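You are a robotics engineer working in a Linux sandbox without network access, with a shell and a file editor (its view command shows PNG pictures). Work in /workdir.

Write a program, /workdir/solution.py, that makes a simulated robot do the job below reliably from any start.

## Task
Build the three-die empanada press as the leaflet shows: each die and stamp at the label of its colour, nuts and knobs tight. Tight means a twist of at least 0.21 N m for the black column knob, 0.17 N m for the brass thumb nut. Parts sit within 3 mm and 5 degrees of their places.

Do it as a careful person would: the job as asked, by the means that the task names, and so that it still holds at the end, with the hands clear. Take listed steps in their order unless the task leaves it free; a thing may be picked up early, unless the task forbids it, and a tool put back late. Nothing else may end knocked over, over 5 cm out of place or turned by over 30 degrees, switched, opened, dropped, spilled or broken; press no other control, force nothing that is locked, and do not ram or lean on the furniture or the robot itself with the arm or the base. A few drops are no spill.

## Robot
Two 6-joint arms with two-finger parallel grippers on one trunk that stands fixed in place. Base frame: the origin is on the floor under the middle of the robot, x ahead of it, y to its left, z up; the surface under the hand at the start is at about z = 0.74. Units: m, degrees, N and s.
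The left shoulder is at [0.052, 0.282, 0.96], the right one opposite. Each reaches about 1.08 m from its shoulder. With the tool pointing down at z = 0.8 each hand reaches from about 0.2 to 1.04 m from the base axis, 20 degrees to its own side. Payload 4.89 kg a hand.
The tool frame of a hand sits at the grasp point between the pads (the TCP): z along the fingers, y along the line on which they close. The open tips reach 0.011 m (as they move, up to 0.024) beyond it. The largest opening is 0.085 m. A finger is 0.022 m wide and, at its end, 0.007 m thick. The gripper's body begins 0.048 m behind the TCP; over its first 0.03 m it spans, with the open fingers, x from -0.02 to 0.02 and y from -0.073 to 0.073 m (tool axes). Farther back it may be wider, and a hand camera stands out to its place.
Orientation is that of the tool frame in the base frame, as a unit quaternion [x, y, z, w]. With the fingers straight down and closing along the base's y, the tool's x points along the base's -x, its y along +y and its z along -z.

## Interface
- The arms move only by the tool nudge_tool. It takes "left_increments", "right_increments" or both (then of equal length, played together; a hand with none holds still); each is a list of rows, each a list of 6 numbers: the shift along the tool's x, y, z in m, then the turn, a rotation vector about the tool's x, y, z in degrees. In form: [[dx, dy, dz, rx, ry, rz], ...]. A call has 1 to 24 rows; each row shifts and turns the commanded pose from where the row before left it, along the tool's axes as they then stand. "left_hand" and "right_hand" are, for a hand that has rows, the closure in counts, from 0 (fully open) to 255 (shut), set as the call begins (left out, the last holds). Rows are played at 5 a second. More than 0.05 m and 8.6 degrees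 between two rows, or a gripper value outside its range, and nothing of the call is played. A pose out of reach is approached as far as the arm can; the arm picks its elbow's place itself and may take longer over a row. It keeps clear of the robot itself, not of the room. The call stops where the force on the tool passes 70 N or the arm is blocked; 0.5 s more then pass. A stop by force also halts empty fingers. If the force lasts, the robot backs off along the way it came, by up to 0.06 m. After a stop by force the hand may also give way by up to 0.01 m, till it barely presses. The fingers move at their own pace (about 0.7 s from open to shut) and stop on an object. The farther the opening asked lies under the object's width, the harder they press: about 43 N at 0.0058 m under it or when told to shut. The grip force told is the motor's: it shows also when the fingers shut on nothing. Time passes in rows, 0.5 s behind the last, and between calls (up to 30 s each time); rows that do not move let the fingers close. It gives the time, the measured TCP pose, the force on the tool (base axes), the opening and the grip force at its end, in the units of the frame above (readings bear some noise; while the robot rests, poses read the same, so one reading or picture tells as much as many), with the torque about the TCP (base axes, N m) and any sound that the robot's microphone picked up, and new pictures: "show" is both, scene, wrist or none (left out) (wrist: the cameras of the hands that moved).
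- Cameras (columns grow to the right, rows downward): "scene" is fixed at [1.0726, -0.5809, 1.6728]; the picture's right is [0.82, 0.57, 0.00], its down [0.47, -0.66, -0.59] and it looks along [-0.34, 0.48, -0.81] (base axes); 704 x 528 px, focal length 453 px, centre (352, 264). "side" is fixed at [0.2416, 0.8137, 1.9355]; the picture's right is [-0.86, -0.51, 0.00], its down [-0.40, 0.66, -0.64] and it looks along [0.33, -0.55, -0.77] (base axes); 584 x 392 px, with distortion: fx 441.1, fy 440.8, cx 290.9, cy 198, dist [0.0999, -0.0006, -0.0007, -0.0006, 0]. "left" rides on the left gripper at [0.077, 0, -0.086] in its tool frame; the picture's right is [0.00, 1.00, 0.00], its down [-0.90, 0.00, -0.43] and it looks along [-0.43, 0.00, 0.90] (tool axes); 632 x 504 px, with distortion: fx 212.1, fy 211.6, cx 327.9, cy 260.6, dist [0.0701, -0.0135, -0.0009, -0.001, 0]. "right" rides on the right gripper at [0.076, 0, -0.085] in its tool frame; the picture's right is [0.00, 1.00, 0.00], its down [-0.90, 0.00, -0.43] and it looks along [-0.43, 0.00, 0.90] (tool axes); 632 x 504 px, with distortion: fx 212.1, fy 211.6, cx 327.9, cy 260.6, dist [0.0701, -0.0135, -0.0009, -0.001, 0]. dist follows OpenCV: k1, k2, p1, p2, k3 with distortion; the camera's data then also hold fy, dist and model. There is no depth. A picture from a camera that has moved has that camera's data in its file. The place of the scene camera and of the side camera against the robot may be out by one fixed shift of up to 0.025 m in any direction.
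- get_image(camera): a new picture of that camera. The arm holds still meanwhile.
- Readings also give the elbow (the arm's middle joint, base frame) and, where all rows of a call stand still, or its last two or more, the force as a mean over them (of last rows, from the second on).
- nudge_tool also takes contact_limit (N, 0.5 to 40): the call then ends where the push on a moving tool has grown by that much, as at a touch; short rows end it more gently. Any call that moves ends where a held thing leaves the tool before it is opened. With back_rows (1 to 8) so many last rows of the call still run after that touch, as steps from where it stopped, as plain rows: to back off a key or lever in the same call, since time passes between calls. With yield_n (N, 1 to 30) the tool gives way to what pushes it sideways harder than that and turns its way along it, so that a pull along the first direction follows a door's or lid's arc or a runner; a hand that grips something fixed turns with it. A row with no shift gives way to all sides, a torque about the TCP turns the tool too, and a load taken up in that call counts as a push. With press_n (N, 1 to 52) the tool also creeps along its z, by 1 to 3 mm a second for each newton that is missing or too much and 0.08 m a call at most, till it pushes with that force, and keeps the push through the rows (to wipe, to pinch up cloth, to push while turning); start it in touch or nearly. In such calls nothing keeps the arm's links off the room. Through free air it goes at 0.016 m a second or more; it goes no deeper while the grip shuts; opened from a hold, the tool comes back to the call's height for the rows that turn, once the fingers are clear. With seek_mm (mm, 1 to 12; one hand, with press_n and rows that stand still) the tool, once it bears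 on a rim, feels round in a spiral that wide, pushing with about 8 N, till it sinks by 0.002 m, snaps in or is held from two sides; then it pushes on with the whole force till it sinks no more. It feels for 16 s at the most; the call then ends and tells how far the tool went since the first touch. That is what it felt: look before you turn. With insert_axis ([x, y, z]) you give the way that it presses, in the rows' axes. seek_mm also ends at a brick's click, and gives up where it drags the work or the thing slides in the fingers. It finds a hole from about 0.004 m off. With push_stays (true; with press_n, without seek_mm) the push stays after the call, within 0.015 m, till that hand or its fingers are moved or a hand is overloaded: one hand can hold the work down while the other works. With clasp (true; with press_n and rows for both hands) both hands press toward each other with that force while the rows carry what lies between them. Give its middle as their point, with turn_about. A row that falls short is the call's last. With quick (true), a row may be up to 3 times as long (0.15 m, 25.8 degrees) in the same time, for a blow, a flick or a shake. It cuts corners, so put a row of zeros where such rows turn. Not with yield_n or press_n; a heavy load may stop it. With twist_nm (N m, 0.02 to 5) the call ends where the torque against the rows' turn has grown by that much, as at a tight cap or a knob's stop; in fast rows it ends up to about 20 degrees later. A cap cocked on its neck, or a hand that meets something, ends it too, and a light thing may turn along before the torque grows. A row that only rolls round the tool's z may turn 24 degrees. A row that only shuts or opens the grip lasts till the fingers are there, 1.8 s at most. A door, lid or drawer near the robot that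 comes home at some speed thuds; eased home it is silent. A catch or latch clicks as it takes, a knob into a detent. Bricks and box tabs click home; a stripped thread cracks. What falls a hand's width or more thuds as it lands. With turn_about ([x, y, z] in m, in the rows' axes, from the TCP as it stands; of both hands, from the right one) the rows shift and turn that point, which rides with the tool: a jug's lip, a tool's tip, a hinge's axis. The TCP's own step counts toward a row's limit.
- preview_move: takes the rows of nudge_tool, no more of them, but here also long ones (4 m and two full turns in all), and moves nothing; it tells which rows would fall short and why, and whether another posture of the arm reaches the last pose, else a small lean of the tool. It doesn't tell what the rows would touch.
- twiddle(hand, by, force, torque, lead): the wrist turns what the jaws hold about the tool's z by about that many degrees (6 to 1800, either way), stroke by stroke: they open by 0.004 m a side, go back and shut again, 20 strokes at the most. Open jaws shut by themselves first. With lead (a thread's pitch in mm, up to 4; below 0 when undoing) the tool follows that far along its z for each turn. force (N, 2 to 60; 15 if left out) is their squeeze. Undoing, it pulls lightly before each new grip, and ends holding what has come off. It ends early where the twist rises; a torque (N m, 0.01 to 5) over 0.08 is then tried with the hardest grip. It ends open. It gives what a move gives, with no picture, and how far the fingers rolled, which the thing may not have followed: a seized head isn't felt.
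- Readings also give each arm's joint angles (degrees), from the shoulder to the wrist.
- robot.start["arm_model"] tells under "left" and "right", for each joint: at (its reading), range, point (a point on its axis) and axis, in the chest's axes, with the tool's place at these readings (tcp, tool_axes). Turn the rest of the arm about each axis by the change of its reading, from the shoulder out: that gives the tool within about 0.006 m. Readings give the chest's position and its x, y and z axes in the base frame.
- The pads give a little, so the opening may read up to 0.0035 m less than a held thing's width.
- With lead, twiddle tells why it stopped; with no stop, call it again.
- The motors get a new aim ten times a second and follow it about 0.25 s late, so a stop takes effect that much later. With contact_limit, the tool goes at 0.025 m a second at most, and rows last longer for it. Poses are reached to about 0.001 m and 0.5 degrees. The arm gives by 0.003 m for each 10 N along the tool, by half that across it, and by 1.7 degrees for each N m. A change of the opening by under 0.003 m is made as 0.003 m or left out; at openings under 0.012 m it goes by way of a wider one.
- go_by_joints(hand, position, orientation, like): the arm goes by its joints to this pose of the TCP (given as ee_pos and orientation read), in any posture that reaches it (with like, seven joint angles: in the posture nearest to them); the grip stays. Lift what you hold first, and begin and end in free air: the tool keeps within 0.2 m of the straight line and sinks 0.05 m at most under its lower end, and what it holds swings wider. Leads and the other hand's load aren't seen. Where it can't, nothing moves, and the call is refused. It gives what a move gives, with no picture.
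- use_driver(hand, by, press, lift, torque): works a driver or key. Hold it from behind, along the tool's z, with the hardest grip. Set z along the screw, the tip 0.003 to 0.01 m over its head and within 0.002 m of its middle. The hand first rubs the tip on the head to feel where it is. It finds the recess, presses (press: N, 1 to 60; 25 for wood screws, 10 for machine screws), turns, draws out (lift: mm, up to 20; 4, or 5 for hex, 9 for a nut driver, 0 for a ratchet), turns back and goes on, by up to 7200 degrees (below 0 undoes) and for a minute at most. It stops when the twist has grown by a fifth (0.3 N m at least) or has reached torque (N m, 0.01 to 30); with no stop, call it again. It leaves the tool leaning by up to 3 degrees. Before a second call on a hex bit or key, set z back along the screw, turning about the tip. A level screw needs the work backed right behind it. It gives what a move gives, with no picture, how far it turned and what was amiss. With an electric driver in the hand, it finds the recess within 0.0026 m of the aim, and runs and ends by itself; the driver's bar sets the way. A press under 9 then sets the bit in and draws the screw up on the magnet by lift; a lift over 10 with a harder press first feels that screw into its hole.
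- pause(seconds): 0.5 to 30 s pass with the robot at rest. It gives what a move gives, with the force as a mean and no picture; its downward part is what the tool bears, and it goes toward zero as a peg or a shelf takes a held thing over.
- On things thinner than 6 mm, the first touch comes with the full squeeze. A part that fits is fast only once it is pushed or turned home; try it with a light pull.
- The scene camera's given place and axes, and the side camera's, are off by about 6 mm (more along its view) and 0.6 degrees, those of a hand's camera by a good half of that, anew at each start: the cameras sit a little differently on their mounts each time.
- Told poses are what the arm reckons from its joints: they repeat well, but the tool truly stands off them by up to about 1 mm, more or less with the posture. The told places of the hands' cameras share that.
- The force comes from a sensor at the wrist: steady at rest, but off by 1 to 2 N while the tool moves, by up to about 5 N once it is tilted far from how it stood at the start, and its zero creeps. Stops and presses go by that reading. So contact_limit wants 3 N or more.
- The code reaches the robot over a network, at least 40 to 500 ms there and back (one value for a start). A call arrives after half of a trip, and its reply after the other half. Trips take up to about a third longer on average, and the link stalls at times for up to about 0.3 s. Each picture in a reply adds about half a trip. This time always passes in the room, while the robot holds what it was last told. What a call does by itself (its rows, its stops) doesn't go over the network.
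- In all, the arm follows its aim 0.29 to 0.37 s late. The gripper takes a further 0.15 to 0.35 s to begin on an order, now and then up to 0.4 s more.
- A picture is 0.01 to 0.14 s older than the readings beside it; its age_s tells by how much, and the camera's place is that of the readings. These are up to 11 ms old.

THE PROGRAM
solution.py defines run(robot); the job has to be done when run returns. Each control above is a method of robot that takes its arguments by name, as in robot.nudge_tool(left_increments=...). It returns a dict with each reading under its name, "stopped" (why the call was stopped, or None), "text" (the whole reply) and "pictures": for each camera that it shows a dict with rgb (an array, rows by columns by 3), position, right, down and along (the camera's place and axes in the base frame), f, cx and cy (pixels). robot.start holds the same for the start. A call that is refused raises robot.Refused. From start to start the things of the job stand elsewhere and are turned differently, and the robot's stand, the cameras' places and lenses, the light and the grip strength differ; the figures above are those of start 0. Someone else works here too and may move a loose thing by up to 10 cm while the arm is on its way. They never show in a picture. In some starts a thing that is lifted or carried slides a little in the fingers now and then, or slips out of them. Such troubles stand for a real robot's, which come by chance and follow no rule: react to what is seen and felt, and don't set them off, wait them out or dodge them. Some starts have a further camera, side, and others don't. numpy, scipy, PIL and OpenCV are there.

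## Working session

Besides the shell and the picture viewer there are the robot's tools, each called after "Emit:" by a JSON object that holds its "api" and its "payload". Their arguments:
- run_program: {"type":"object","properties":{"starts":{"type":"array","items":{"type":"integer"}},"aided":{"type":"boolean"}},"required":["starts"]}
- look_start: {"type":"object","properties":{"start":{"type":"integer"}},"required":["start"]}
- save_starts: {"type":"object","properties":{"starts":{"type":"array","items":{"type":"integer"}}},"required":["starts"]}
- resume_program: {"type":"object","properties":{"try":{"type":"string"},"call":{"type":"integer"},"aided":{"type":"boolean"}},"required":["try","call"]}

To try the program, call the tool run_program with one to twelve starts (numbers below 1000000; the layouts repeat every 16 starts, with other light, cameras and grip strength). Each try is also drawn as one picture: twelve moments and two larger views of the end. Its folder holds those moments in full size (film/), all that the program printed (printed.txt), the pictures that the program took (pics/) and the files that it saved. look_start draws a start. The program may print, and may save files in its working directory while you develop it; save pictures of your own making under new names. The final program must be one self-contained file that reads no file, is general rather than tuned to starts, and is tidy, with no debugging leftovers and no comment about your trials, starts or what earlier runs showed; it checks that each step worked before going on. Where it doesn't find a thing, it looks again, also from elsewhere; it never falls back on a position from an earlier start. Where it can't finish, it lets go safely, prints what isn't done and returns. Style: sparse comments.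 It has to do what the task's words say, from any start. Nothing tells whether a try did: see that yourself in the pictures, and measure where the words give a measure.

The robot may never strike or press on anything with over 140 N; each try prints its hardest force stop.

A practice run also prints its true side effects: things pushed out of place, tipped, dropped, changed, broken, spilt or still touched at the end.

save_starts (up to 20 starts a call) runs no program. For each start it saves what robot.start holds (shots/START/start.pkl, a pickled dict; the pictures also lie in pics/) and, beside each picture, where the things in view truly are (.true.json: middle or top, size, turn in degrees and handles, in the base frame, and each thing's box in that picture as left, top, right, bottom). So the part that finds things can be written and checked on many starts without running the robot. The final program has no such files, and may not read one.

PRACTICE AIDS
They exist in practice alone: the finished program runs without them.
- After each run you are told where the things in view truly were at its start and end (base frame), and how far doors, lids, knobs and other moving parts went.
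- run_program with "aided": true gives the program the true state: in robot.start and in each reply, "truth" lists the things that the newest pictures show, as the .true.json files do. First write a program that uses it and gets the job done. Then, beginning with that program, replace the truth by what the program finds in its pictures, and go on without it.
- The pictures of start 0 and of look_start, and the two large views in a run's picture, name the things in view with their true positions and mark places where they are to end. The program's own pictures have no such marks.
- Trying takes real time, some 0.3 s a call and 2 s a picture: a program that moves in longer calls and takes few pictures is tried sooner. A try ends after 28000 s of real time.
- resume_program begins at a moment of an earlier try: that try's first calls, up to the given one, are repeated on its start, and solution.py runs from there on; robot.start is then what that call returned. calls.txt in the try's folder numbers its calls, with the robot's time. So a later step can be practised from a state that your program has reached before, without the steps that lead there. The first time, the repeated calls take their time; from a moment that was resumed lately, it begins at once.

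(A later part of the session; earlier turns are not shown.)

View /workdir/pics/sc0.png

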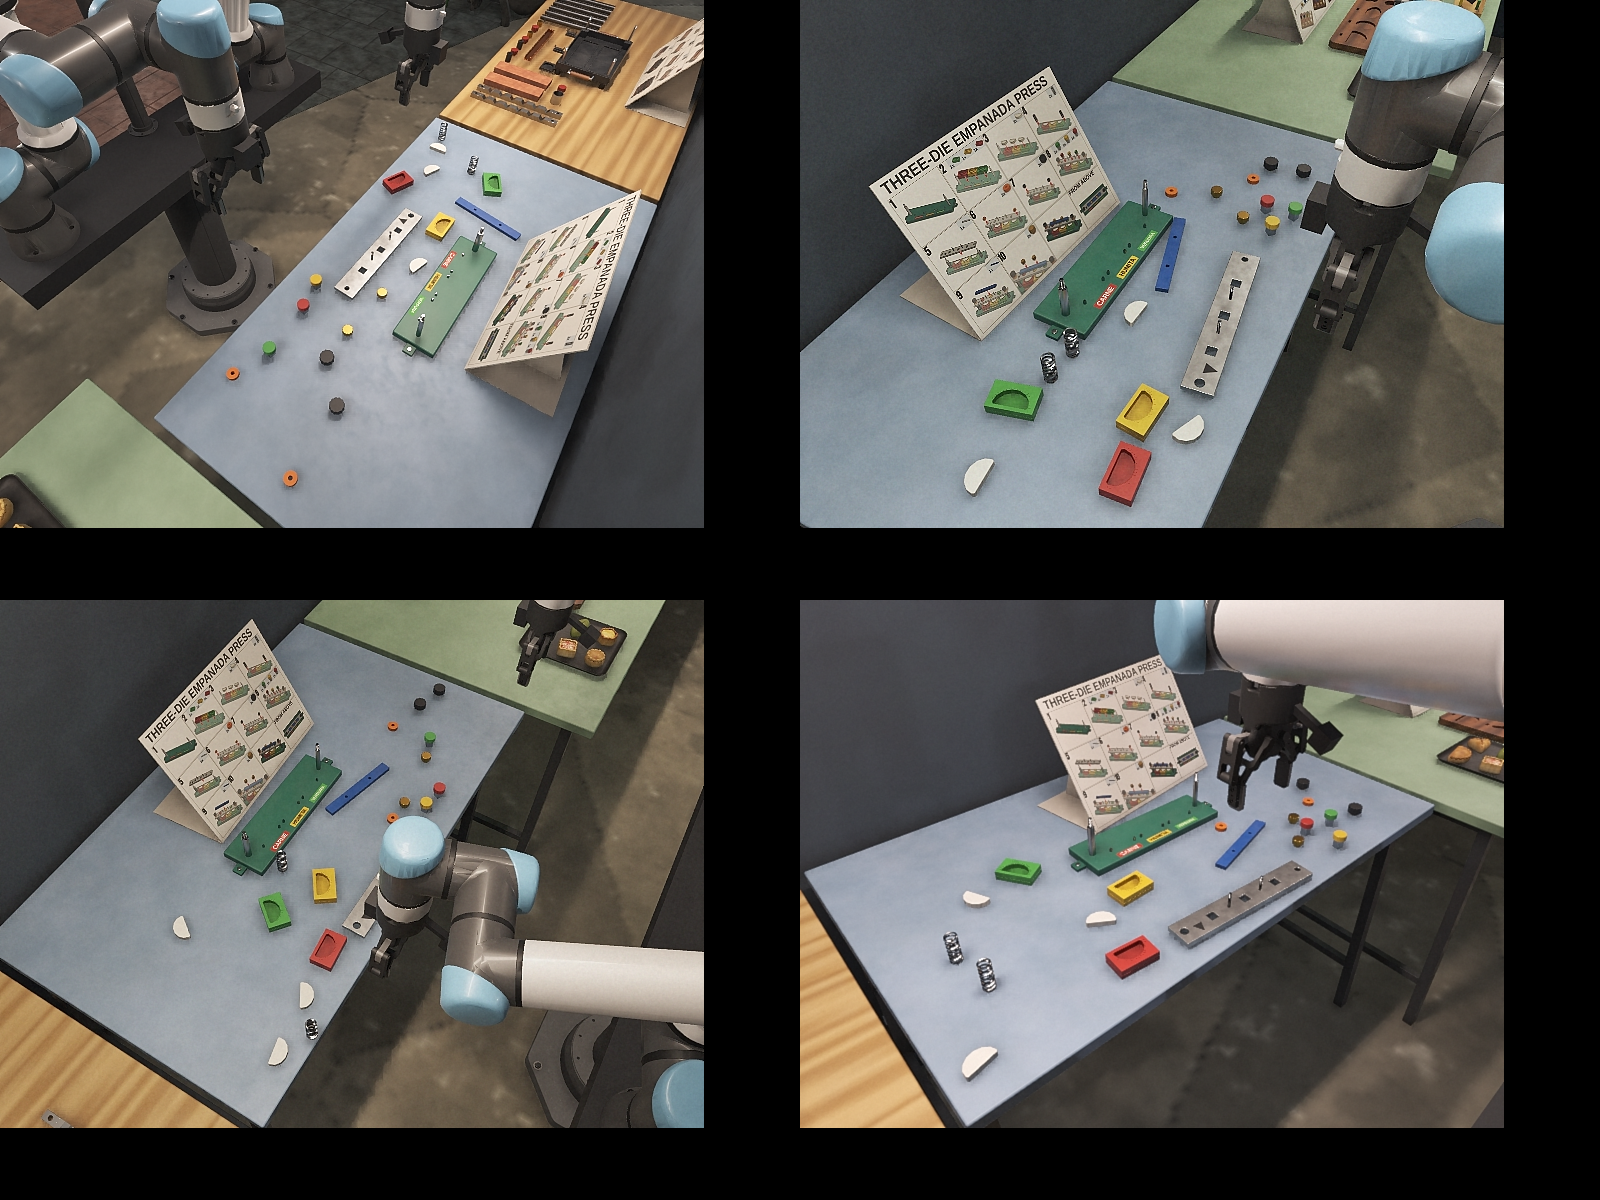

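View /workdir/pics/sc1.png

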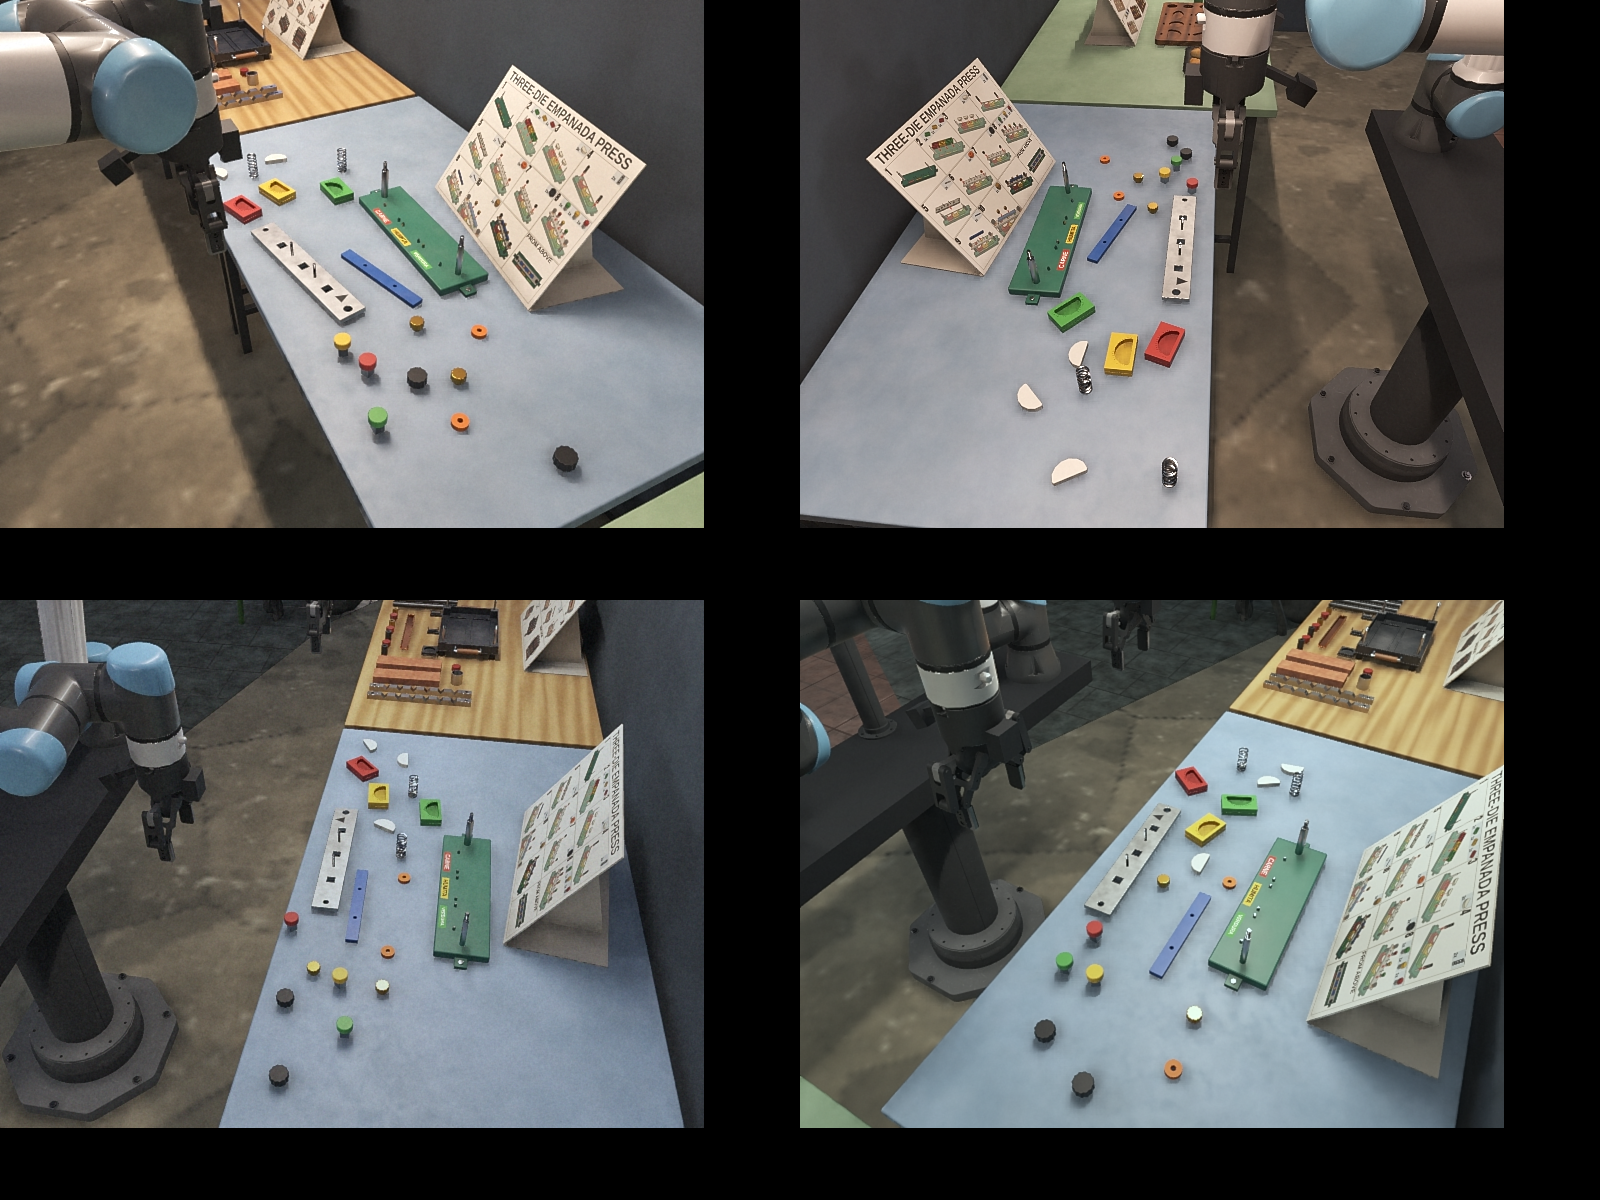

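View /workdir/pics/sc2.png

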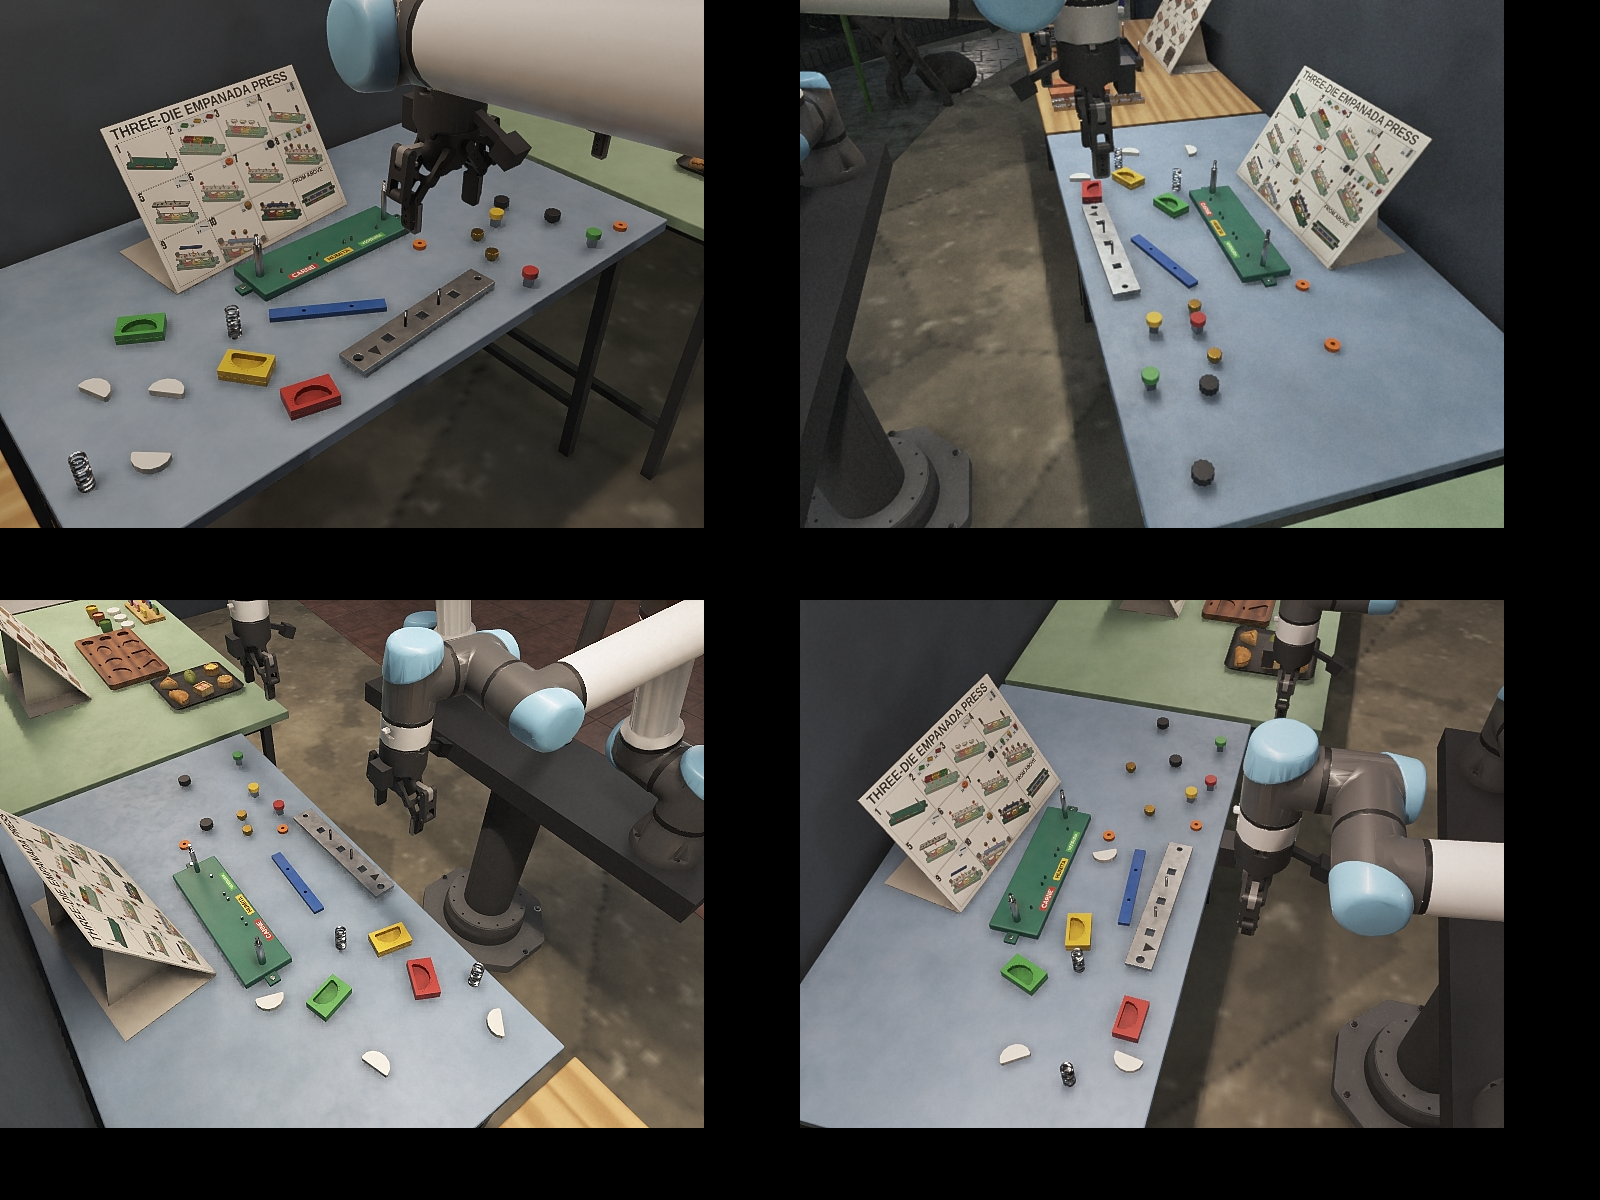

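View /workdir/pics/sc3.png

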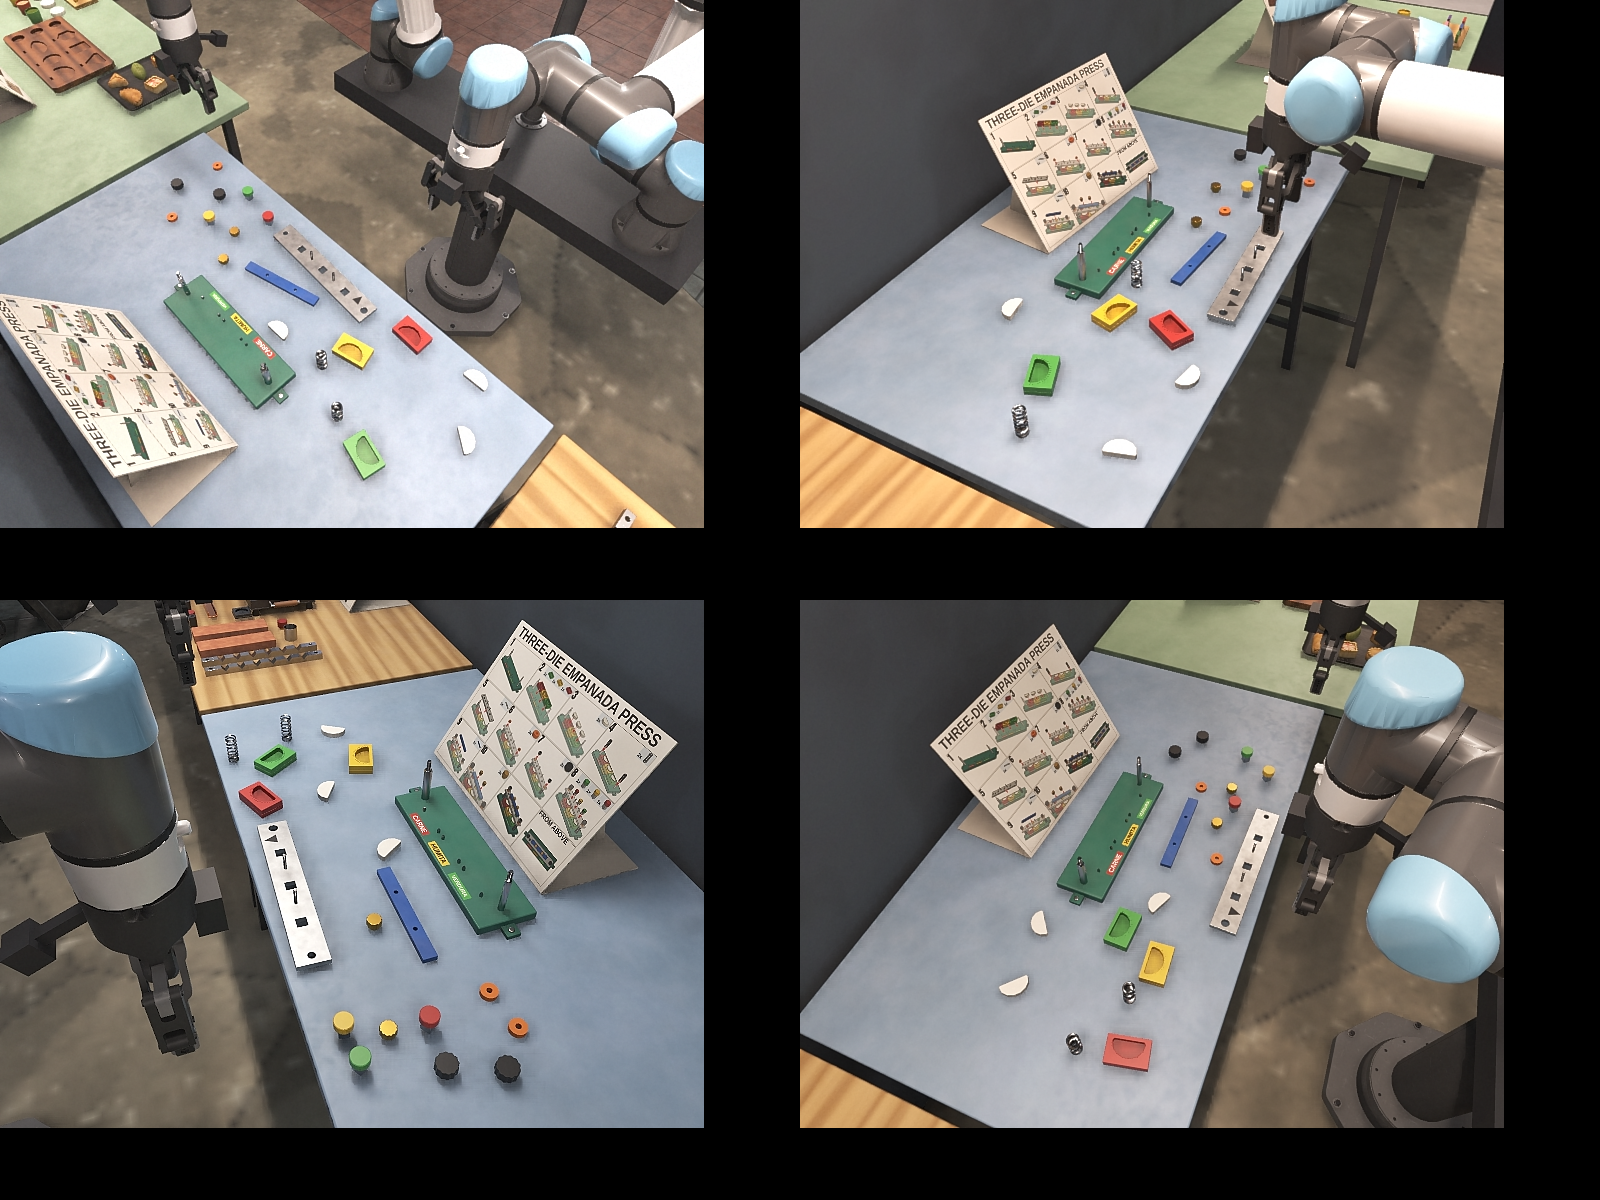

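```bash
cd /workdir; mkdir -p dev; cat > dev/cam.py <<'E'
import numpy as np, cv2, json, pickle
def ray(c,u,v):
    x=(u-c['cx'])/c['f']; y=(v-c['cy'])/c.get('fy',c['f'])
    if 'dist' in c:
        K=np.array([[c['f'],0,c['cx']],[0,c.get('fy',c['f']),c['cy']],[0,0,1]])
        x,y=cv2.undistortPoints(np.array([[[u,v]]],float),K,np.array(c['dist'],float))[0,0]
    return np.array(c['right'])*x+np.array(c['down'])*y+np.array(c['along'])
def onz(c,u,v,z):
    d=ray(c,u,v); p=np.array(c['position']); return p+d*(z-p[2])/d[2]
def proj(c,P):
    P=np.asarray(P,float)-np.array(c['position'])
    x=P@np.array(c['right']);y=P@np.array(c['down']);z=P@np.array(c['along'])
    x=x/z;y=y/z
    if 'dist' in c:
        k1,k2,p1,p2,k3=c['dist'];r=x*x+y*y;g=1+k1*r+k2*r*r+k3*r**3
        x,y=x*g+2*p1*x*y+p2*(r+2*x*x),y*g+p1*(r+2*y*y)+2*p2*x*y
    return np.stack([c['cx']+c['f']*x,c['cy']+c.get('fy',c['f'])*y],-1)
def tri(obs):
    A=np.zeros((3,3));b=np.zeros(3)
    for c,u,v in obs:
        d=ray(c,u,v);d/=np.linalg.norm(d);M=np.eye(3)-np.outer(d,d);A+=M;b+=M@np.array(c['position'])
    return np.linalg.solve(A,b)
def start(s): return pickle.load(open(f'/workdir/shots/{s}/start.pkl','rb'))
E
cd dev; python3 -c "
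from cam import *
s=start(0)['pictures']
print(onz(s['scene'],466,369,.74),onz(s['left'],348,346,.74),onz(s['left'],183,350,.74))
print(tri([(s['scene'],641,190),(s['side'],94,165)]),tri([(s['scene'],599,347),(s['side'],192,82)]))
for p in [(393,332),(432,357),(463,236),(496,252)]: print(onz(s['scene'],*p,.755))
for i in range(16):
  S=start(i); print(i,S['left_ee_pos'],S['right_ee_pos'],S['left_orientation'],S['chest position'],[(k,v['rgb'].shape,round(v['f'])) for k,v in S['pictures'].items()])
"
python3 -c "
from PIL import Image
Image.open('/workdir/shots/1/pics/000_scene.png').crop((60,60,400,350)).resize((1360,1160),Image.LANCZOS).save('/workdir/pics/a.png')"
```

```text
[ 1.04881569 -0.11521928  0.74      ] [1.04374557 0.30337959 0.74      ] [ 1.04953555 -0.12655616  0.74      ]
[1.18080306 0.33336176 0.99578866] [ 1.20006142 -0.10659158  1.01408088]
[ 0.87430033 -0.13759762  0.755     ]
[ 0.97605058 -0.14029204  0.755     ]
[0.87546254 0.20577193 0.755     ]
[0.96851095 0.20656686 0.755     ]
0 [0.6703, 0.2499, 1.0701] [0.6082, -0.243, 1.1179] [0.0, 1.0, 0.0, 0.0] [0.0001, 0.0001, 0.9599] [('scene', (528, 704, 3), 453), ('right', (504, 632, 3), 212), ('left', (504, 632, 3), 212), ('side', (392, 584, 3), 441)]
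1 [0.5697, 0.2292, 1.078] [0.6289, -0.3011, 1.1184] [0.0, 1.0, 0.0, 0.0] [0.0, -0.0, 0.9599] [('scene', (528, 704, 3), 614), ('right', (504, 632, 3), 212), ('left', (504, 632, 3), 212), ('side', (392, 584, 3), 411)]
2 [0.5409, 0.4373, 1.0411] [0.585, -0.1761, 1.1266] [-0.001, 1.0, 0.0, 0.001] [-0.0, 0.0001, 0.96] [('scene', (528, 704, 3), 675), ('right', (504, 632, 3), 212), ('left', (504, 632, 3), 212), ('side', (392, 584, 3), 318)]
3 [0.5505, 0.1098, 1.0581] [0.5066, -0.2397, 1.1223] [-0.001, 1.0, 0.0, 0.0] [-0.0002, 0.0001, 0.96] [('scene', (528, 704, 3), 572), ('right', (504, 632, 3), 212), ('left', (504, 632, 3), 212), ('side', (392, 584, 3), 376)]
4 [0.6424, 0.2816, 1.0647] [0.5433, -0.1382, 1.0531] [0.0, 1.0, 0.0, 0.0] [0.0, -0.0, 0.9599] [('scene', (528, 704, 3), 607), ('right', (504, 632, 3), 212), ('left', (504, 632, 3), 212), ('side', (392, 584, 3), 325)]
5 [0.5928, 0.2116, 1.1178] [0.5758, -0.2654, 1.028] [0.0, 1.0, 0.0, 0.0] [-0.0001, -0.0001, 0.96] [('scene', (528, 704, 3), 505), ('right', (504, 632, 3), 212), ('left', (504, 632, 3), 212), ('side', (392, 584, 3), 391)]
6 [0.6369, 0.3292, 1.132] [0.5143, -0.2227, 1.0523] [0.001, 1.0, 0.0, 0.001] [-0.0001, -0.0001, 0.9601] [('scene', (528, 704, 3), 684), ('right', (504, 632, 3), 212), ('left', (504, 632, 3), 212), ('side', (392, 584, 3), 340)]
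7 [0.5378, 0.1583, 1.0608] [0.6029, -0.301, 1.0696] [0.0, 1.0, 0.0, 0.0] [-0.0, -0.0001, 0.9599] [('scene', (528, 704, 3), 538), ('right', (504, 632, 3), 212), ('left', (504, 632, 3), 212), ('side', (392, 584, 3), 395)]
8 [0.5135, 0.2246, 1.0825] [0.5355, -0.1665, 1.0357] [0.0, 1.0, 0.0, 0.0] [-0.0, 0.0, 0.96] [('scene', (528, 704, 3), 694), ('right', (504, 632, 3), 212), ('left', (504, 632, 3), 212), ('side', (392, 584, 3), 447)]
9 [0.5679, 0.2264, 1.0534] [0.5941, -0.2087, 1.0877] [0.001, 1.0, 0.0, 0.0] [-0.0001, -0.0, 0.96] [('scene', (528, 704, 3), 527), ('right', (504, 632, 3), 212), ('left', (504, 632, 3), 212), ('side', (392, 584, 3), 518)]
10 [0.6581, 0.1772, 1.0399] [0.6493, -0.3057, 1.0549] [0.0, 1.0, 0.0, 0.0] [0.0001, 0.0, 0.9603] [('scene', (528, 704, 3), 516), ('right', (504, 632, 3), 212), ('left', (504, 632, 3), 212), ('side', (392, 584, 3), 500)]
11 [0.5305, 0.321, 1.0987] [0.5514, -0.2295, 1.0355] [0.001, 1.0, 0.0, 0.0] [-0.0, -0.0001, 0.96] [('scene', (528, 704, 3), 678), ('right', (504, 632, 3), 212), ('left', (504, 632, 3), 212), ('side', (392, 584, 3), 482)]
12 [0.5632, 0.1917, 1.068] [0.6919, -0.395, 1.0623] [0.0, 1.0, 0.0, 0.0] [0.0, -0.0002, 0.9601] [('scene', (528, 704, 3), 494), ('right', (504, 632, 3), 212), ('left', (504, 632, 3), 212), ('side', (392, 584, 3), 518)]
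13 [0.5221, 0.2039, 1.1161] [0.6554, -0.3669, 1.087] [0.0, 1.0, 0.0, -0.001] [0.0001, -0.0001, 0.9599] [('scene', (528, 704, 3), 725), ('right', (504, 632, 3), 212), ('left', (504, 632, 3), 212), ('side', (392, 584, 3), 332)]
14 [0.6412, 0.2649, 1.0717] [0.5547, -0.2624, 1.0448] [0.001, 1.0, 0.0, 0.0] [-0.0, -0.0001, 0.9601] [('scene', (528, 704, 3), 610), ('right', (504, 632, 3), 212), ('left', (504, 632, 3), 212), ('side', (392, 584, 3), 518)]
15 [0.543, 0.1392, 1.1004] [0.614, -0.3673, 1.0412] [0.001, 1.0, -0.001, 0.0] [-0.0, 0.0, 0.9602] [('scene', (528, 704, 3), 504), ('right', (504, 632, 3), 212), ('left', (504, 632, 3), 212), ('side', (392, 584, 3), 352)]
```

View /workdir/pics/a.png

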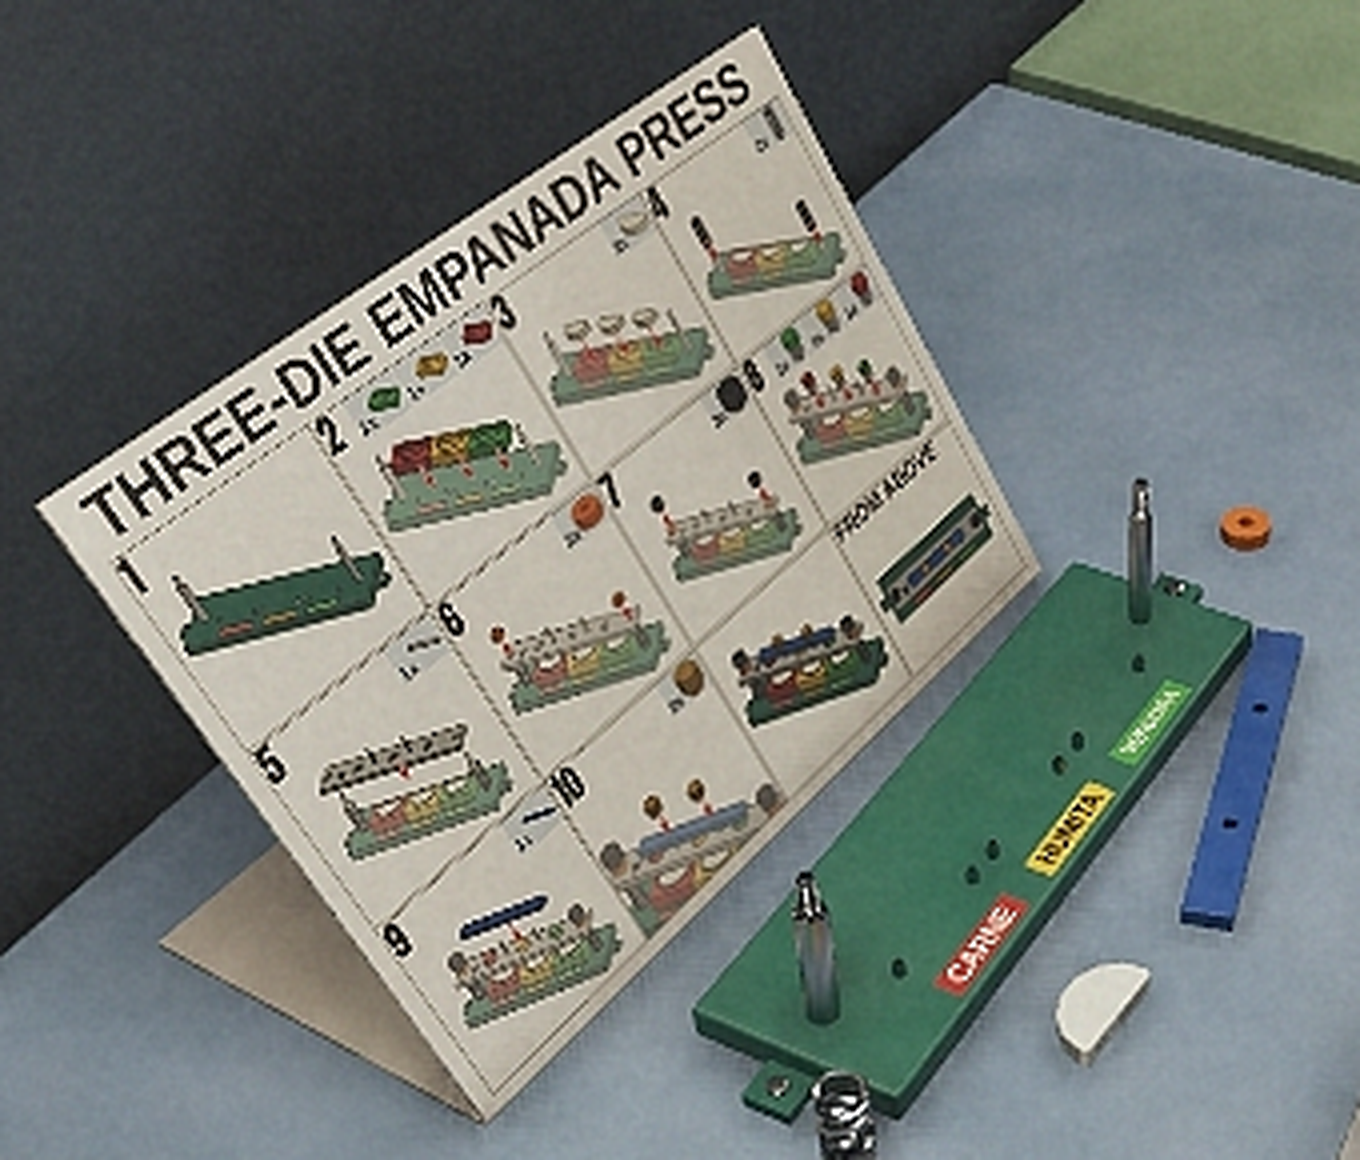

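Emit:
{"api": "look_start", "payload": {"start": 1}}

```text
time: 0.0
left_ee_pos: [0.5697, 0.2292, 1.078]
left_orientation: [0.0, 1.0, 0.0, 0.0]
left_wrist_force: [0.0, 0.0, 0.0]
left_moment: [0.0, 0.0, 0.0]
left_grip_width: 0.0851
left_finger_force: 0.1
left_joint angles: [6.2, 5.4, 0.0, 93.8, 99.3, 90.0, 6.2]
left_elbow: [0.0988, 0.409, 1.383]
right_ee_pos: [0.6289, -0.3011, 1.1184]
right_orientation: [0.001, 1.0, 0.0, 0.0]
right_wrist_force: [0.0, 0.0, 0.0]
right_moment: [0.0, 0.0, 0.0]
right_grip_width: 0.0851
right_finger_force: 0.1
right_joint angles: [-1.5, 10.0, 0.0, 82.6, 92.7, 90.0, -1.4]
right_elbow: [0.134, -0.4149, 1.3779]
chest position: [0.0, -0.0, 0.9599]
chest axes: [[1.0, -0.0004, 0.0], [0.0004, 1.0, 0.0], [0.0, 0.0, 1.0]]
pictures: runs/002_start1/pics/000_scene.png, runs/002_start1/pics/000_right.png, runs/002_start1/pics/000_left.png, runs/002_start1/pics/000_side.png
```

View /workdir/runs/002_start1/pics/000_scene.png

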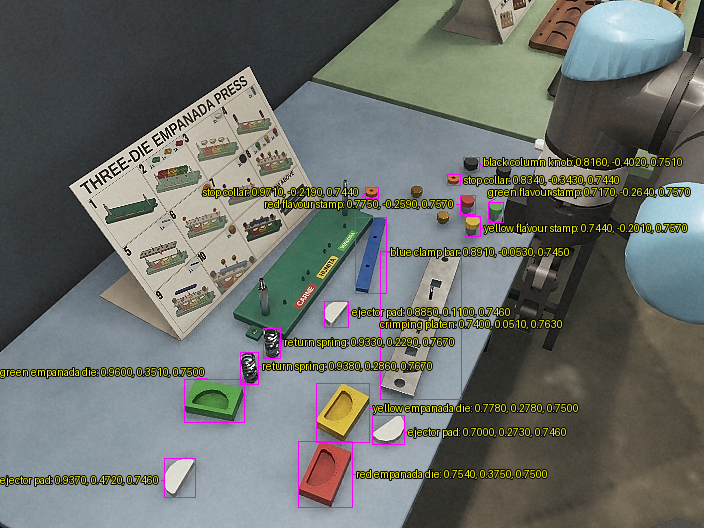

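```bash
cd /workdir; cat > dev/lib0.py <<'E'
import numpy as np, cv2, json, pickle
from scipy.spatial.transform import Rotation as Rot
DOWN = Rot.from_quat([0,1,0,0]).as_matrix()
CAM_T = np.array([0.077,0,-0.086])
def yawR(yaw, pitch=0.0):
    # pitch>0 leans the fingers away from the camera side
    return Rot.from_euler('z',yaw,degrees=True).as_matrix()@Rot.from_euler('y',-pitch,degrees=True).as_matrix()@DOWN
class Arm:
    def __init__(s, robot, name):
        s.r=robot; s.n=name; s.last=robot.start
        s.p=np.array(robot.start[name+'_ee_pos'],float); s.R=Rot.from_quat(robot.start[name+'_orientation']).as_matrix()
    def meas(s):
        return np.array(s.last[s.n+'_ee_pos']),Rot.from_quat(s.last[s.n+'_orientation']).as_matrix()
    def rows(s,p,R,step=0.04,ang=8.0,n=None):
        p=np.array(p,float); rv=Rot.from_matrix(s.R.T@R).as_rotvec(degrees=True)
        n=n or max(1,int(np.ceil(np.linalg.norm(p-s.p)/step)),int(np.ceil(np.linalg.norm(rv)/ang)))
        out=[];Rc=s.R.copy();d=(p-s.p)/n;dR=Rot.from_rotvec(rv/n,degrees=True).as_matrix()
        for i in range(n):
            out.append([float(x) for x in list(Rc.T@d)+list(rv/n)]);Rc=Rc@dR
        return out
    def go(s,p,R=None,hand=None,step=0.04,ang=8.0,n=None,still=0,**kw):
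        R=s.R if R is None else R
        rows=s.rows(p,R,step,ang,n)+[[0.]*6]*still
        while rows:
            a={s.n+'_increments':rows[:24]};rows=rows[24:]
            if hand is not None:a[s.n+'_hand']=int(hand)
            k=dict(kw)
            if rows: k.pop('show',None)
            s.last=s.r.nudge_tool(**a,**k)
            if s.last['stopped']:
                s.p,s.R=s.meas();return s.last
        s.p=np.array(p,float);s.R=R
        return s.last
    def brief(s,tag=''):
        L=s.last;n=s.n
        p,R=s.meas()
        print(tag,'t',L['time'],'p',p,'err',np.round((p-s.p)*1000,1),'rot',np.round(Rot.from_matrix(R@s.R.T).as_rotvec(degrees=True),2),'F',L[n+'_wrist_force'],'M',L[n+'_moment'],'w',L[n+'_grip_width'],L[n+'_finger_force'],'stop',L['stopped'])
E
cat dev/lib0.py > solution.py; cat >> solution.py <<'E'
def run(robot):
    L=Arm(robot,'left');Rr=Arm(robot,'right')
    Rr.go([0.55,-0.45,1.1])
    # leaflet plane: bottom x=1.047,z=.74 ; top x=1.19,z=1.0
    up=np.array([0.143,0,0.26]);up/=np.linalg.norm(up);nrm=np.array([-up[2],0,up[0]])
    R=yawR(0,55)
    for h in (0.235,0.16,0.085):
        ys=(0.25,0.145,0.04,-0.065)
        for y in (ys if h!=0.16 else ys[::-1]):
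            tgt=np.array([1.047,y,0.74])+up*h
            look=R@np.array([-0.02,0,1.0])
            cam=tgt-look*0.165
            tcp=cam-R@CAM_T
            if h<0.1:
                R=yawR(0,35);look=R@np.array([-0.02,0,1.0]);cam=tgt-look*0.165;tcp=cam-R@CAM_T
            print(tcp,(tcp-np.array([1.047,0,.74]))@nrm)
            o=L.go(tcp,R,show='wrist',still=2);L.brief()
    print(o['text'])
    print(o.keys())
E
```

```text
(no output)
```

```bash
cd /workdir; sed -i 's/look=R@np.array(\[-0.02,0,1.0\]);cam=tgt-look\*0.165/look=R@np.array([-0.02,0,1.0]);cam=tgt-look*0.18/; s/R=yawR(0,35)/R=yawR(0,45)/' solution.py; tail -20 solution.py
```

```text
        print(tag,'t',L['time'],'p',p,'err',np.round((p-s.p)*1000,1),'rot',np.round(Rot.from_matrix(R@s.R.T).as_rotvec(degrees=True),2),'F',L[n+'_wrist_force'],'M',L[n+'_moment'],'w',L[n+'_grip_width'],L[n+'_finger_force'],'stop',L['stopped'])
def run(robot):
    L=Arm(robot,'left');Rr=Arm(robot,'right')
    Rr.go([0.55,-0.45,1.1])
    # leaflet plane: bottom x=1.047,z=.74 ; top x=1.19,z=1.0
    up=np.array([0.143,0,0.26]);up/=np.linalg.norm(up);nrm=np.array([-up[2],0,up[0]])
    R=yawR(0,55)
    for h in (0.235,0.16,0.085):
        ys=(0.25,0.145,0.04,-0.065)
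        for y in (ys if h!=0.16 else ys[::-1]):
            tgt=np.array([1.047,y,0.74])+up*h
            look=R@np.array([-0.02,0,1.0])
            cam=tgt-look*0.165
            tcp=cam-R@CAM_T
            if h<0.1:
                R=yawR(0,45);look=R@np.array([-0.02,0,1.0]);cam=tgt-look*0.18;tcp=cam-R@CAM_T
            print(tcp,(tcp-np.array([1.047,0,.74]))@nrm)
            o=L.go(tcp,R,show='wrist',still=2);L.brief()
    print(o['text'])
    print(o.keys())
```

Emit:
{"api": "run_program", "payload": {"starts": [0], "aided": true}}

```text
start 0: the program ran to its end; ended at 28 s after 13 calls; force stops 0; side effects: none; picture: runs/003_start0/film.png
truly, at the start (base frame, m): red empanada die middle [0.641, 0.282, 0.75], turned 66.0 degrees; ejector pad middle [0.69, 0.385, 0.746], turned -113.0 degrees; red flavour stamp middle [0.678, -0.203, 0.757], turned -96.0 degrees; yellow empanada die middle [0.819, 0.201, 0.75], turned -90.0 degrees; ejector pad middle [0.664, 0.489, 0.746], turned -178.0 degrees; yellow flavour stamp middle [0.661, -0.132, 0.757], turned -109.0 degrees; green empanada die middle [0.866, 0.427, 0.75], turned -62.0 degrees; ejector pad middle [0.829, 0.059, 0.746], turned -105.0 degrees; green flavour stamp middle [0.684, -0.329, 0.757], turned -7.0 degrees; crimping platen middle [0.733, 0.043, 0.763], turned -92.0 degrees; blue clamp bar middle [0.908, 0.304, 0.745], turned -9.0 degrees; return spring middle [0.791, 0.45, 0.767], turned 59.0 degrees; stop collar middle [0.879, -0.502, 0.744], turned 31.0 degrees; return spring middle [0.648, 0.539, 0.767], turned -130.0 degrees; stop collar middle [0.65, -0.412, 0.744], turned -113.0 degrees; black column knob middle [0.873, -0.345, 0.751], turned 14.0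 degrees
truly, at the end (base frame, m): red empanada die middle [0.641, 0.282, 0.75], turned 66.0 degrees; ejector pad middle [0.69, 0.385, 0.746], turned -113.0 degrees; red flavour stamp middle [0.678, -0.203, 0.757], turned -96.0 degrees; yellow empanada die middle [0.819, 0.201, 0.75], turned -90.0 degrees; ejector pad middle [0.664, 0.489, 0.746], turned -178.0 degrees; yellow flavour stamp middle [0.661, -0.132, 0.757], turned -109.0 degrees; green empanada die middle [0.866, 0.427, 0.75], turned -62.0 degrees; ejector pad middle [0.829, 0.059, 0.746], turned -105.0 degrees; green flavour stamp middle [0.684, -0.329, 0.757], turned -7.0 degrees; crimping platen middle [0.733, 0.043, 0.763], turned -92.0 degrees; blue clamp bar middle [0.908, 0.304, 0.745], turned -9.0 degrees; return spring middle [0.791, 0.45, 0.767], turned 59.0 degrees; stop collar middle [0.879, -0.502, 0.744], turned 31.0 degrees; return spring middle [0.648, 0.539, 0.767], turned -130.0 degrees; stop collar middle [0.65, -0.412, 0.744], turned -113.0 degrees; black column knob middle [0.873, -0.345, 0.751], turned 14.0 degrees
655
 t 16.5 p [1.0613 0.4269 0.9863] err [-40.4 281.9   0.4] rot [-0.2   2.64 -0.36] F [-0.2, 1.3, 0.5] M [-0.19, 0.02, -0.22] w 0.0851 0.2 stop None
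[1.10166657 0.25       0.98587859] 0.07059378255437655
 t 18.6 p [1.0616 0.532  0.986 ] err [-4.01e+01  2.82e+02  1.00e-01] rot [-0.2   2.64 -0.36] F [0.2, 2.2, 0.0] M [-0.25, 0.0, -0.33] w 0.0851 0.0 stop None
[1.07339669 0.25       0.93284803] 0.06980787701182634
 t 20.9 p [1.0304 0.5316 0.9347] err [-43.  281.6   1.9] rot [-0.12  2.8  -0.3 ] F [0.1, 1.6, 1.0] M [-0.22, 0.11, -0.2] w 0.0851 0.1 stop None
[1.07339669 0.145      0.93284803] 0.06980787701182634
 t 23.1 p [1.0305 0.4266 0.9351] err [-42.9 281.6   2.3] rot [-0.12  2.8  -0.3 ] F [-0.1, 2.1, 0.4] M [-0.28, 0.04, -0.26] w 0.0851 0.0 stop None
[1.07339669 0.04       0.93284803] 0.06980787701182634
 t 25.2 p [1.0298 0.3219 0.9359] err [-43.6 281.9   3.1] rot [-0.12  2.8  -0.3 ] F [0.0, 1.8, 0.5] M [-0.26, 0.04, -0.24] w 0.0851 0.0 stop None
[ 1.07339669 -0.065       0.93284803] 0.06980787701182634
 t 27.4 p [1.0299 0.2167 0.9355] err [-43.5 281.7   2.7] rot [-0.12  2.8  -0.3 ] F [0.1, 2.1, 0.7] M [-0.29, 0.08, -0.25] w 0.0851 0.0 stop None
time: 27.4
left_ee_pos: [1.0299, 0.2167, 0.9355]
left_orientation: [0.002, 0.933, -0.002, 0.36]
left_wrist_force: [0.1, 2.1, 0.7]
left_mean force: [0.1, 1.36, 0.37]
left_moment: [-0.29, 0.08, -0.25]
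left_grip_width: 0.0851
left_finger_force: 0.0
left_joint angles: [4.8, 61.3, 0.0, 45.9, 149.4, 93.0, 3.4]
left_elbow: [0.431, 0.382, 1.1642]
right_ee_pos: [0.5507, -0.4494, 1.0995]
right_orientation: [0.001, 1.0, 0.0, 0.0]
right_wrist_force: [-0.5, 0.8, 0.5]
right_mean force: [-0.64, 0.5, 0.23]
right_moment: [-0.1, -0.07, 0.0]
right_grip_width: 0.0851
right_finger_force: 0.1
right_joint angles: [-19.2, -2.3, 0.0, 98.6, 96.3, 90.0, -19.2]
right_elbow: [0.0459, -0.4079, 1.3852]
left joints allow a turn about the tool's z of: [170.0, -170.0]
chest position: [0.0001, 0.0001, 0.9599]
chest axes: [[1.0, -0.0001, 0.0], [0.0001, 1.0, 0.0], [0.0, 0.0, 1.0]]
dict_keys(['stopped', 'text', 'time', 'left_ee_pos', 'left_orientation', 'left_wrist_force', 'left_mean force', 'left_moment', 'left_grip_width', 'left_finger_force', 'left_joint angles', 'left_elbow', 'right_ee_pos', 'right_orientation', 'right_wrist_force', 'right_mean force', 'right_moment', 'right_grip_width', 'right_finger_force', 'right_joint angles', 'right_elbow', "left joints allow a turn about the tool's z of", 'chest position', 'chest axes', 'truth', 'pictures'])
```

```bash
cd /workdir/runs/003_start0; ls . pics film; cat printed.txt | head -30; cat calls.txt | cut -c1-400
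```

```text
.:
calls.txt
film
film.png
pics
printed.txt
solution.py

film:
00_0s.png
01_0s.png
02_6s.png
03_6s.png
04_12s.png
05_12s.png
06_19s.png
07_19s.png
08_25s.png
09_25s.png
10_28s.png
11_28s.png

pics:
000_left.json
000_left.png
000_right.json
000_right.png
000_scene.json
000_scene.png
000_side.json
000_side.png
002_left.json
002_left.png
004_left.json
004_left.png
005_left.json
005_left.png
006_left.json
006_left.png
007_left.json
007_left.png
009_left.json
009_left.png
010_left.json
010_left.png
011_left.json
011_left.png
013_left.json
013_left.png
014_left.json
014_left.png
015_left.json
015_left.png
017_left.json
017_left.png
[1.13781048 0.25       1.05159478] 0.07059378255437658
 t 5.5 p [1.1057 0.2502 1.0515] err [-32.1   0.2  -0.1] rot [ 0.    3.56 -0.26] F [0.0, 2.1, 0.6] M [-0.27, 0.06, -0.31] w 0.0851 0.0 stop None
[1.13781048 0.145      1.05159478] 0.07059378255437658
 t 6.9 p [1.104  0.2388 1.0521] err [-33.8  93.8   0.5] rot [-0.1   3.3  -0.31] F [0.1, 2.1, 0.2] M [-0.26, 0.03, -0.32] w 0.0851 0.1 stop None
[1.13781048 0.04       1.05159478] 0.07059378255437658
 t 8.3 p [1.1019 0.2282 1.051 ] err [-35.9 188.2  -0.6] rot [-0.1   3.3  -0.31] F [-0.1, 1.9, 0.5] M [-0.24, 0.03, -0.31] w 0.0851 0.0 stop None
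[ 1.13781048 -0.065       1.05159478] 0.07059378255437658
 t 10.1 p [1.0999 0.2168 1.051 ] err [-37.9 281.8  -0.6] rot [-0.2   2.64 -0.36] F [0.4, 2.0, 0.7] M [-0.26, 0.1, -0.3] w 0.0851 0.1 stop None
[ 1.10166657 -0.065       0.98587859] 0.07059378255437655
 t 12.1 p [1.06   0.2163 0.9875] err [-41.7 281.3   1.6] rot [-0.2   2.64 -0.36] F [-0.1, 2.1, 0.9] M [-0.27, 0.09, -0.3] w 0.0851 0.0 stop None
[1.10166657 0.04       0.98587859] 0.07059378255437655
 t 14.3 p [1.0608 0.3218 0.9871] err [-40.9 281.8   1.2] rot [-0.2   2.64 -0.36] F [0.4, 1.7, 0.4] M [-0.23, 0.05, -0.27] w 0.0851 0.0 stop None
[1.10166657 0.145      0.98587859] 0.07059378255437655
 t 16.5 p [1.0613 0.4269 0.9863] err [-40.4 281.9   0.4] rot [-0.2   2.64 -0.36] F [-0.2, 1.3, 0.5] M [-0.19, 0.02, -0.22] w 0.0851 0.2 stop None
[1.10166657 0.25       0.98587859] 0.07059378255437655
 t 18.6 p [1.0616 0.532  0.986 ] err [-4.01e+01  2.82e+02  1.00e-01] rot [-0.2   2.64 -0.36] F [0.2, 2.2, 0.0] M [-0.25, 0.0, -0.33] w 0.0851 0.0 stop None
[1.07339669 0.25       0.93284803] 0.06980787701182634
 t 20.9 p [1.0304 0.5316 0.9347] err [-43.  281.6   1.9] rot [-0.12  2.8  -0.3 ] F [0.1, 1.6, 1.0] M [-0.22, 0.11, -0.2] w 0.0851 0.1 stop None
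[1.07339669 0.145      0.93284803] 0.06980787701182634
 t 23.1 p [1.0305 0.4266 0.9351] err [-42.9 281.6   2.3] rot [-0.12  2.8  -0.3 ] F [-0.1, 2.1, 0.4] M [-0.28, 0.04, -0.26] w 0.0851 0.0 stop None
[1.07339669 0.04       0.93284803] 0.06980787701182634
 t 25.2 p [1.0298 0.3219 0.9359] err [-43.6 281.9   3.1] rot [-0.12  2.8  -0.3 ] F [0.0, 1.8, 0.5] M [-0.26, 0.04, -0.24] w 0.0851 0.0 stop None
[ 1.07339669 -0.065       0.93284803] 0.06980787701182634
 t 27.4 p [1.0299 0.2167 0.9355] err [-43.5 281.7   2.7] rot [-0.12  2.8  -0.3 ] F [0.1, 2.1, 0.7] M [-0.29, 0.08, -0.25] w 0.0851 0.0 stop None
time: 27.4
left_ee_pos: [1.0299, 0.2167, 0.9355]
left_orientation: [0.002, 0.933, -0.002, 0.36]
left_wrist_force: [0.1, 2.1, 0.7]
left_mean force: [0.1, 1.36, 0.37]
left_moment: [-0.29, 0.08, -0.25]
1 2.1 s nudge_tool
2 5.5 s nudge_tool
3 6.9 s nudge_tool
4 8.3 s nudge_tool
5 10.1 s nudge_tool
6 12.1 s nudge_tool
7 14.3 s nudge_tool
8 16.5 s nudge_tool
9 18.6 s nudge_tool
10 20.9 s nudge_tool
11 23.1 s nudge_tool
12 25.2 s nudge_tool
13 27.4 s nudge_tool
```

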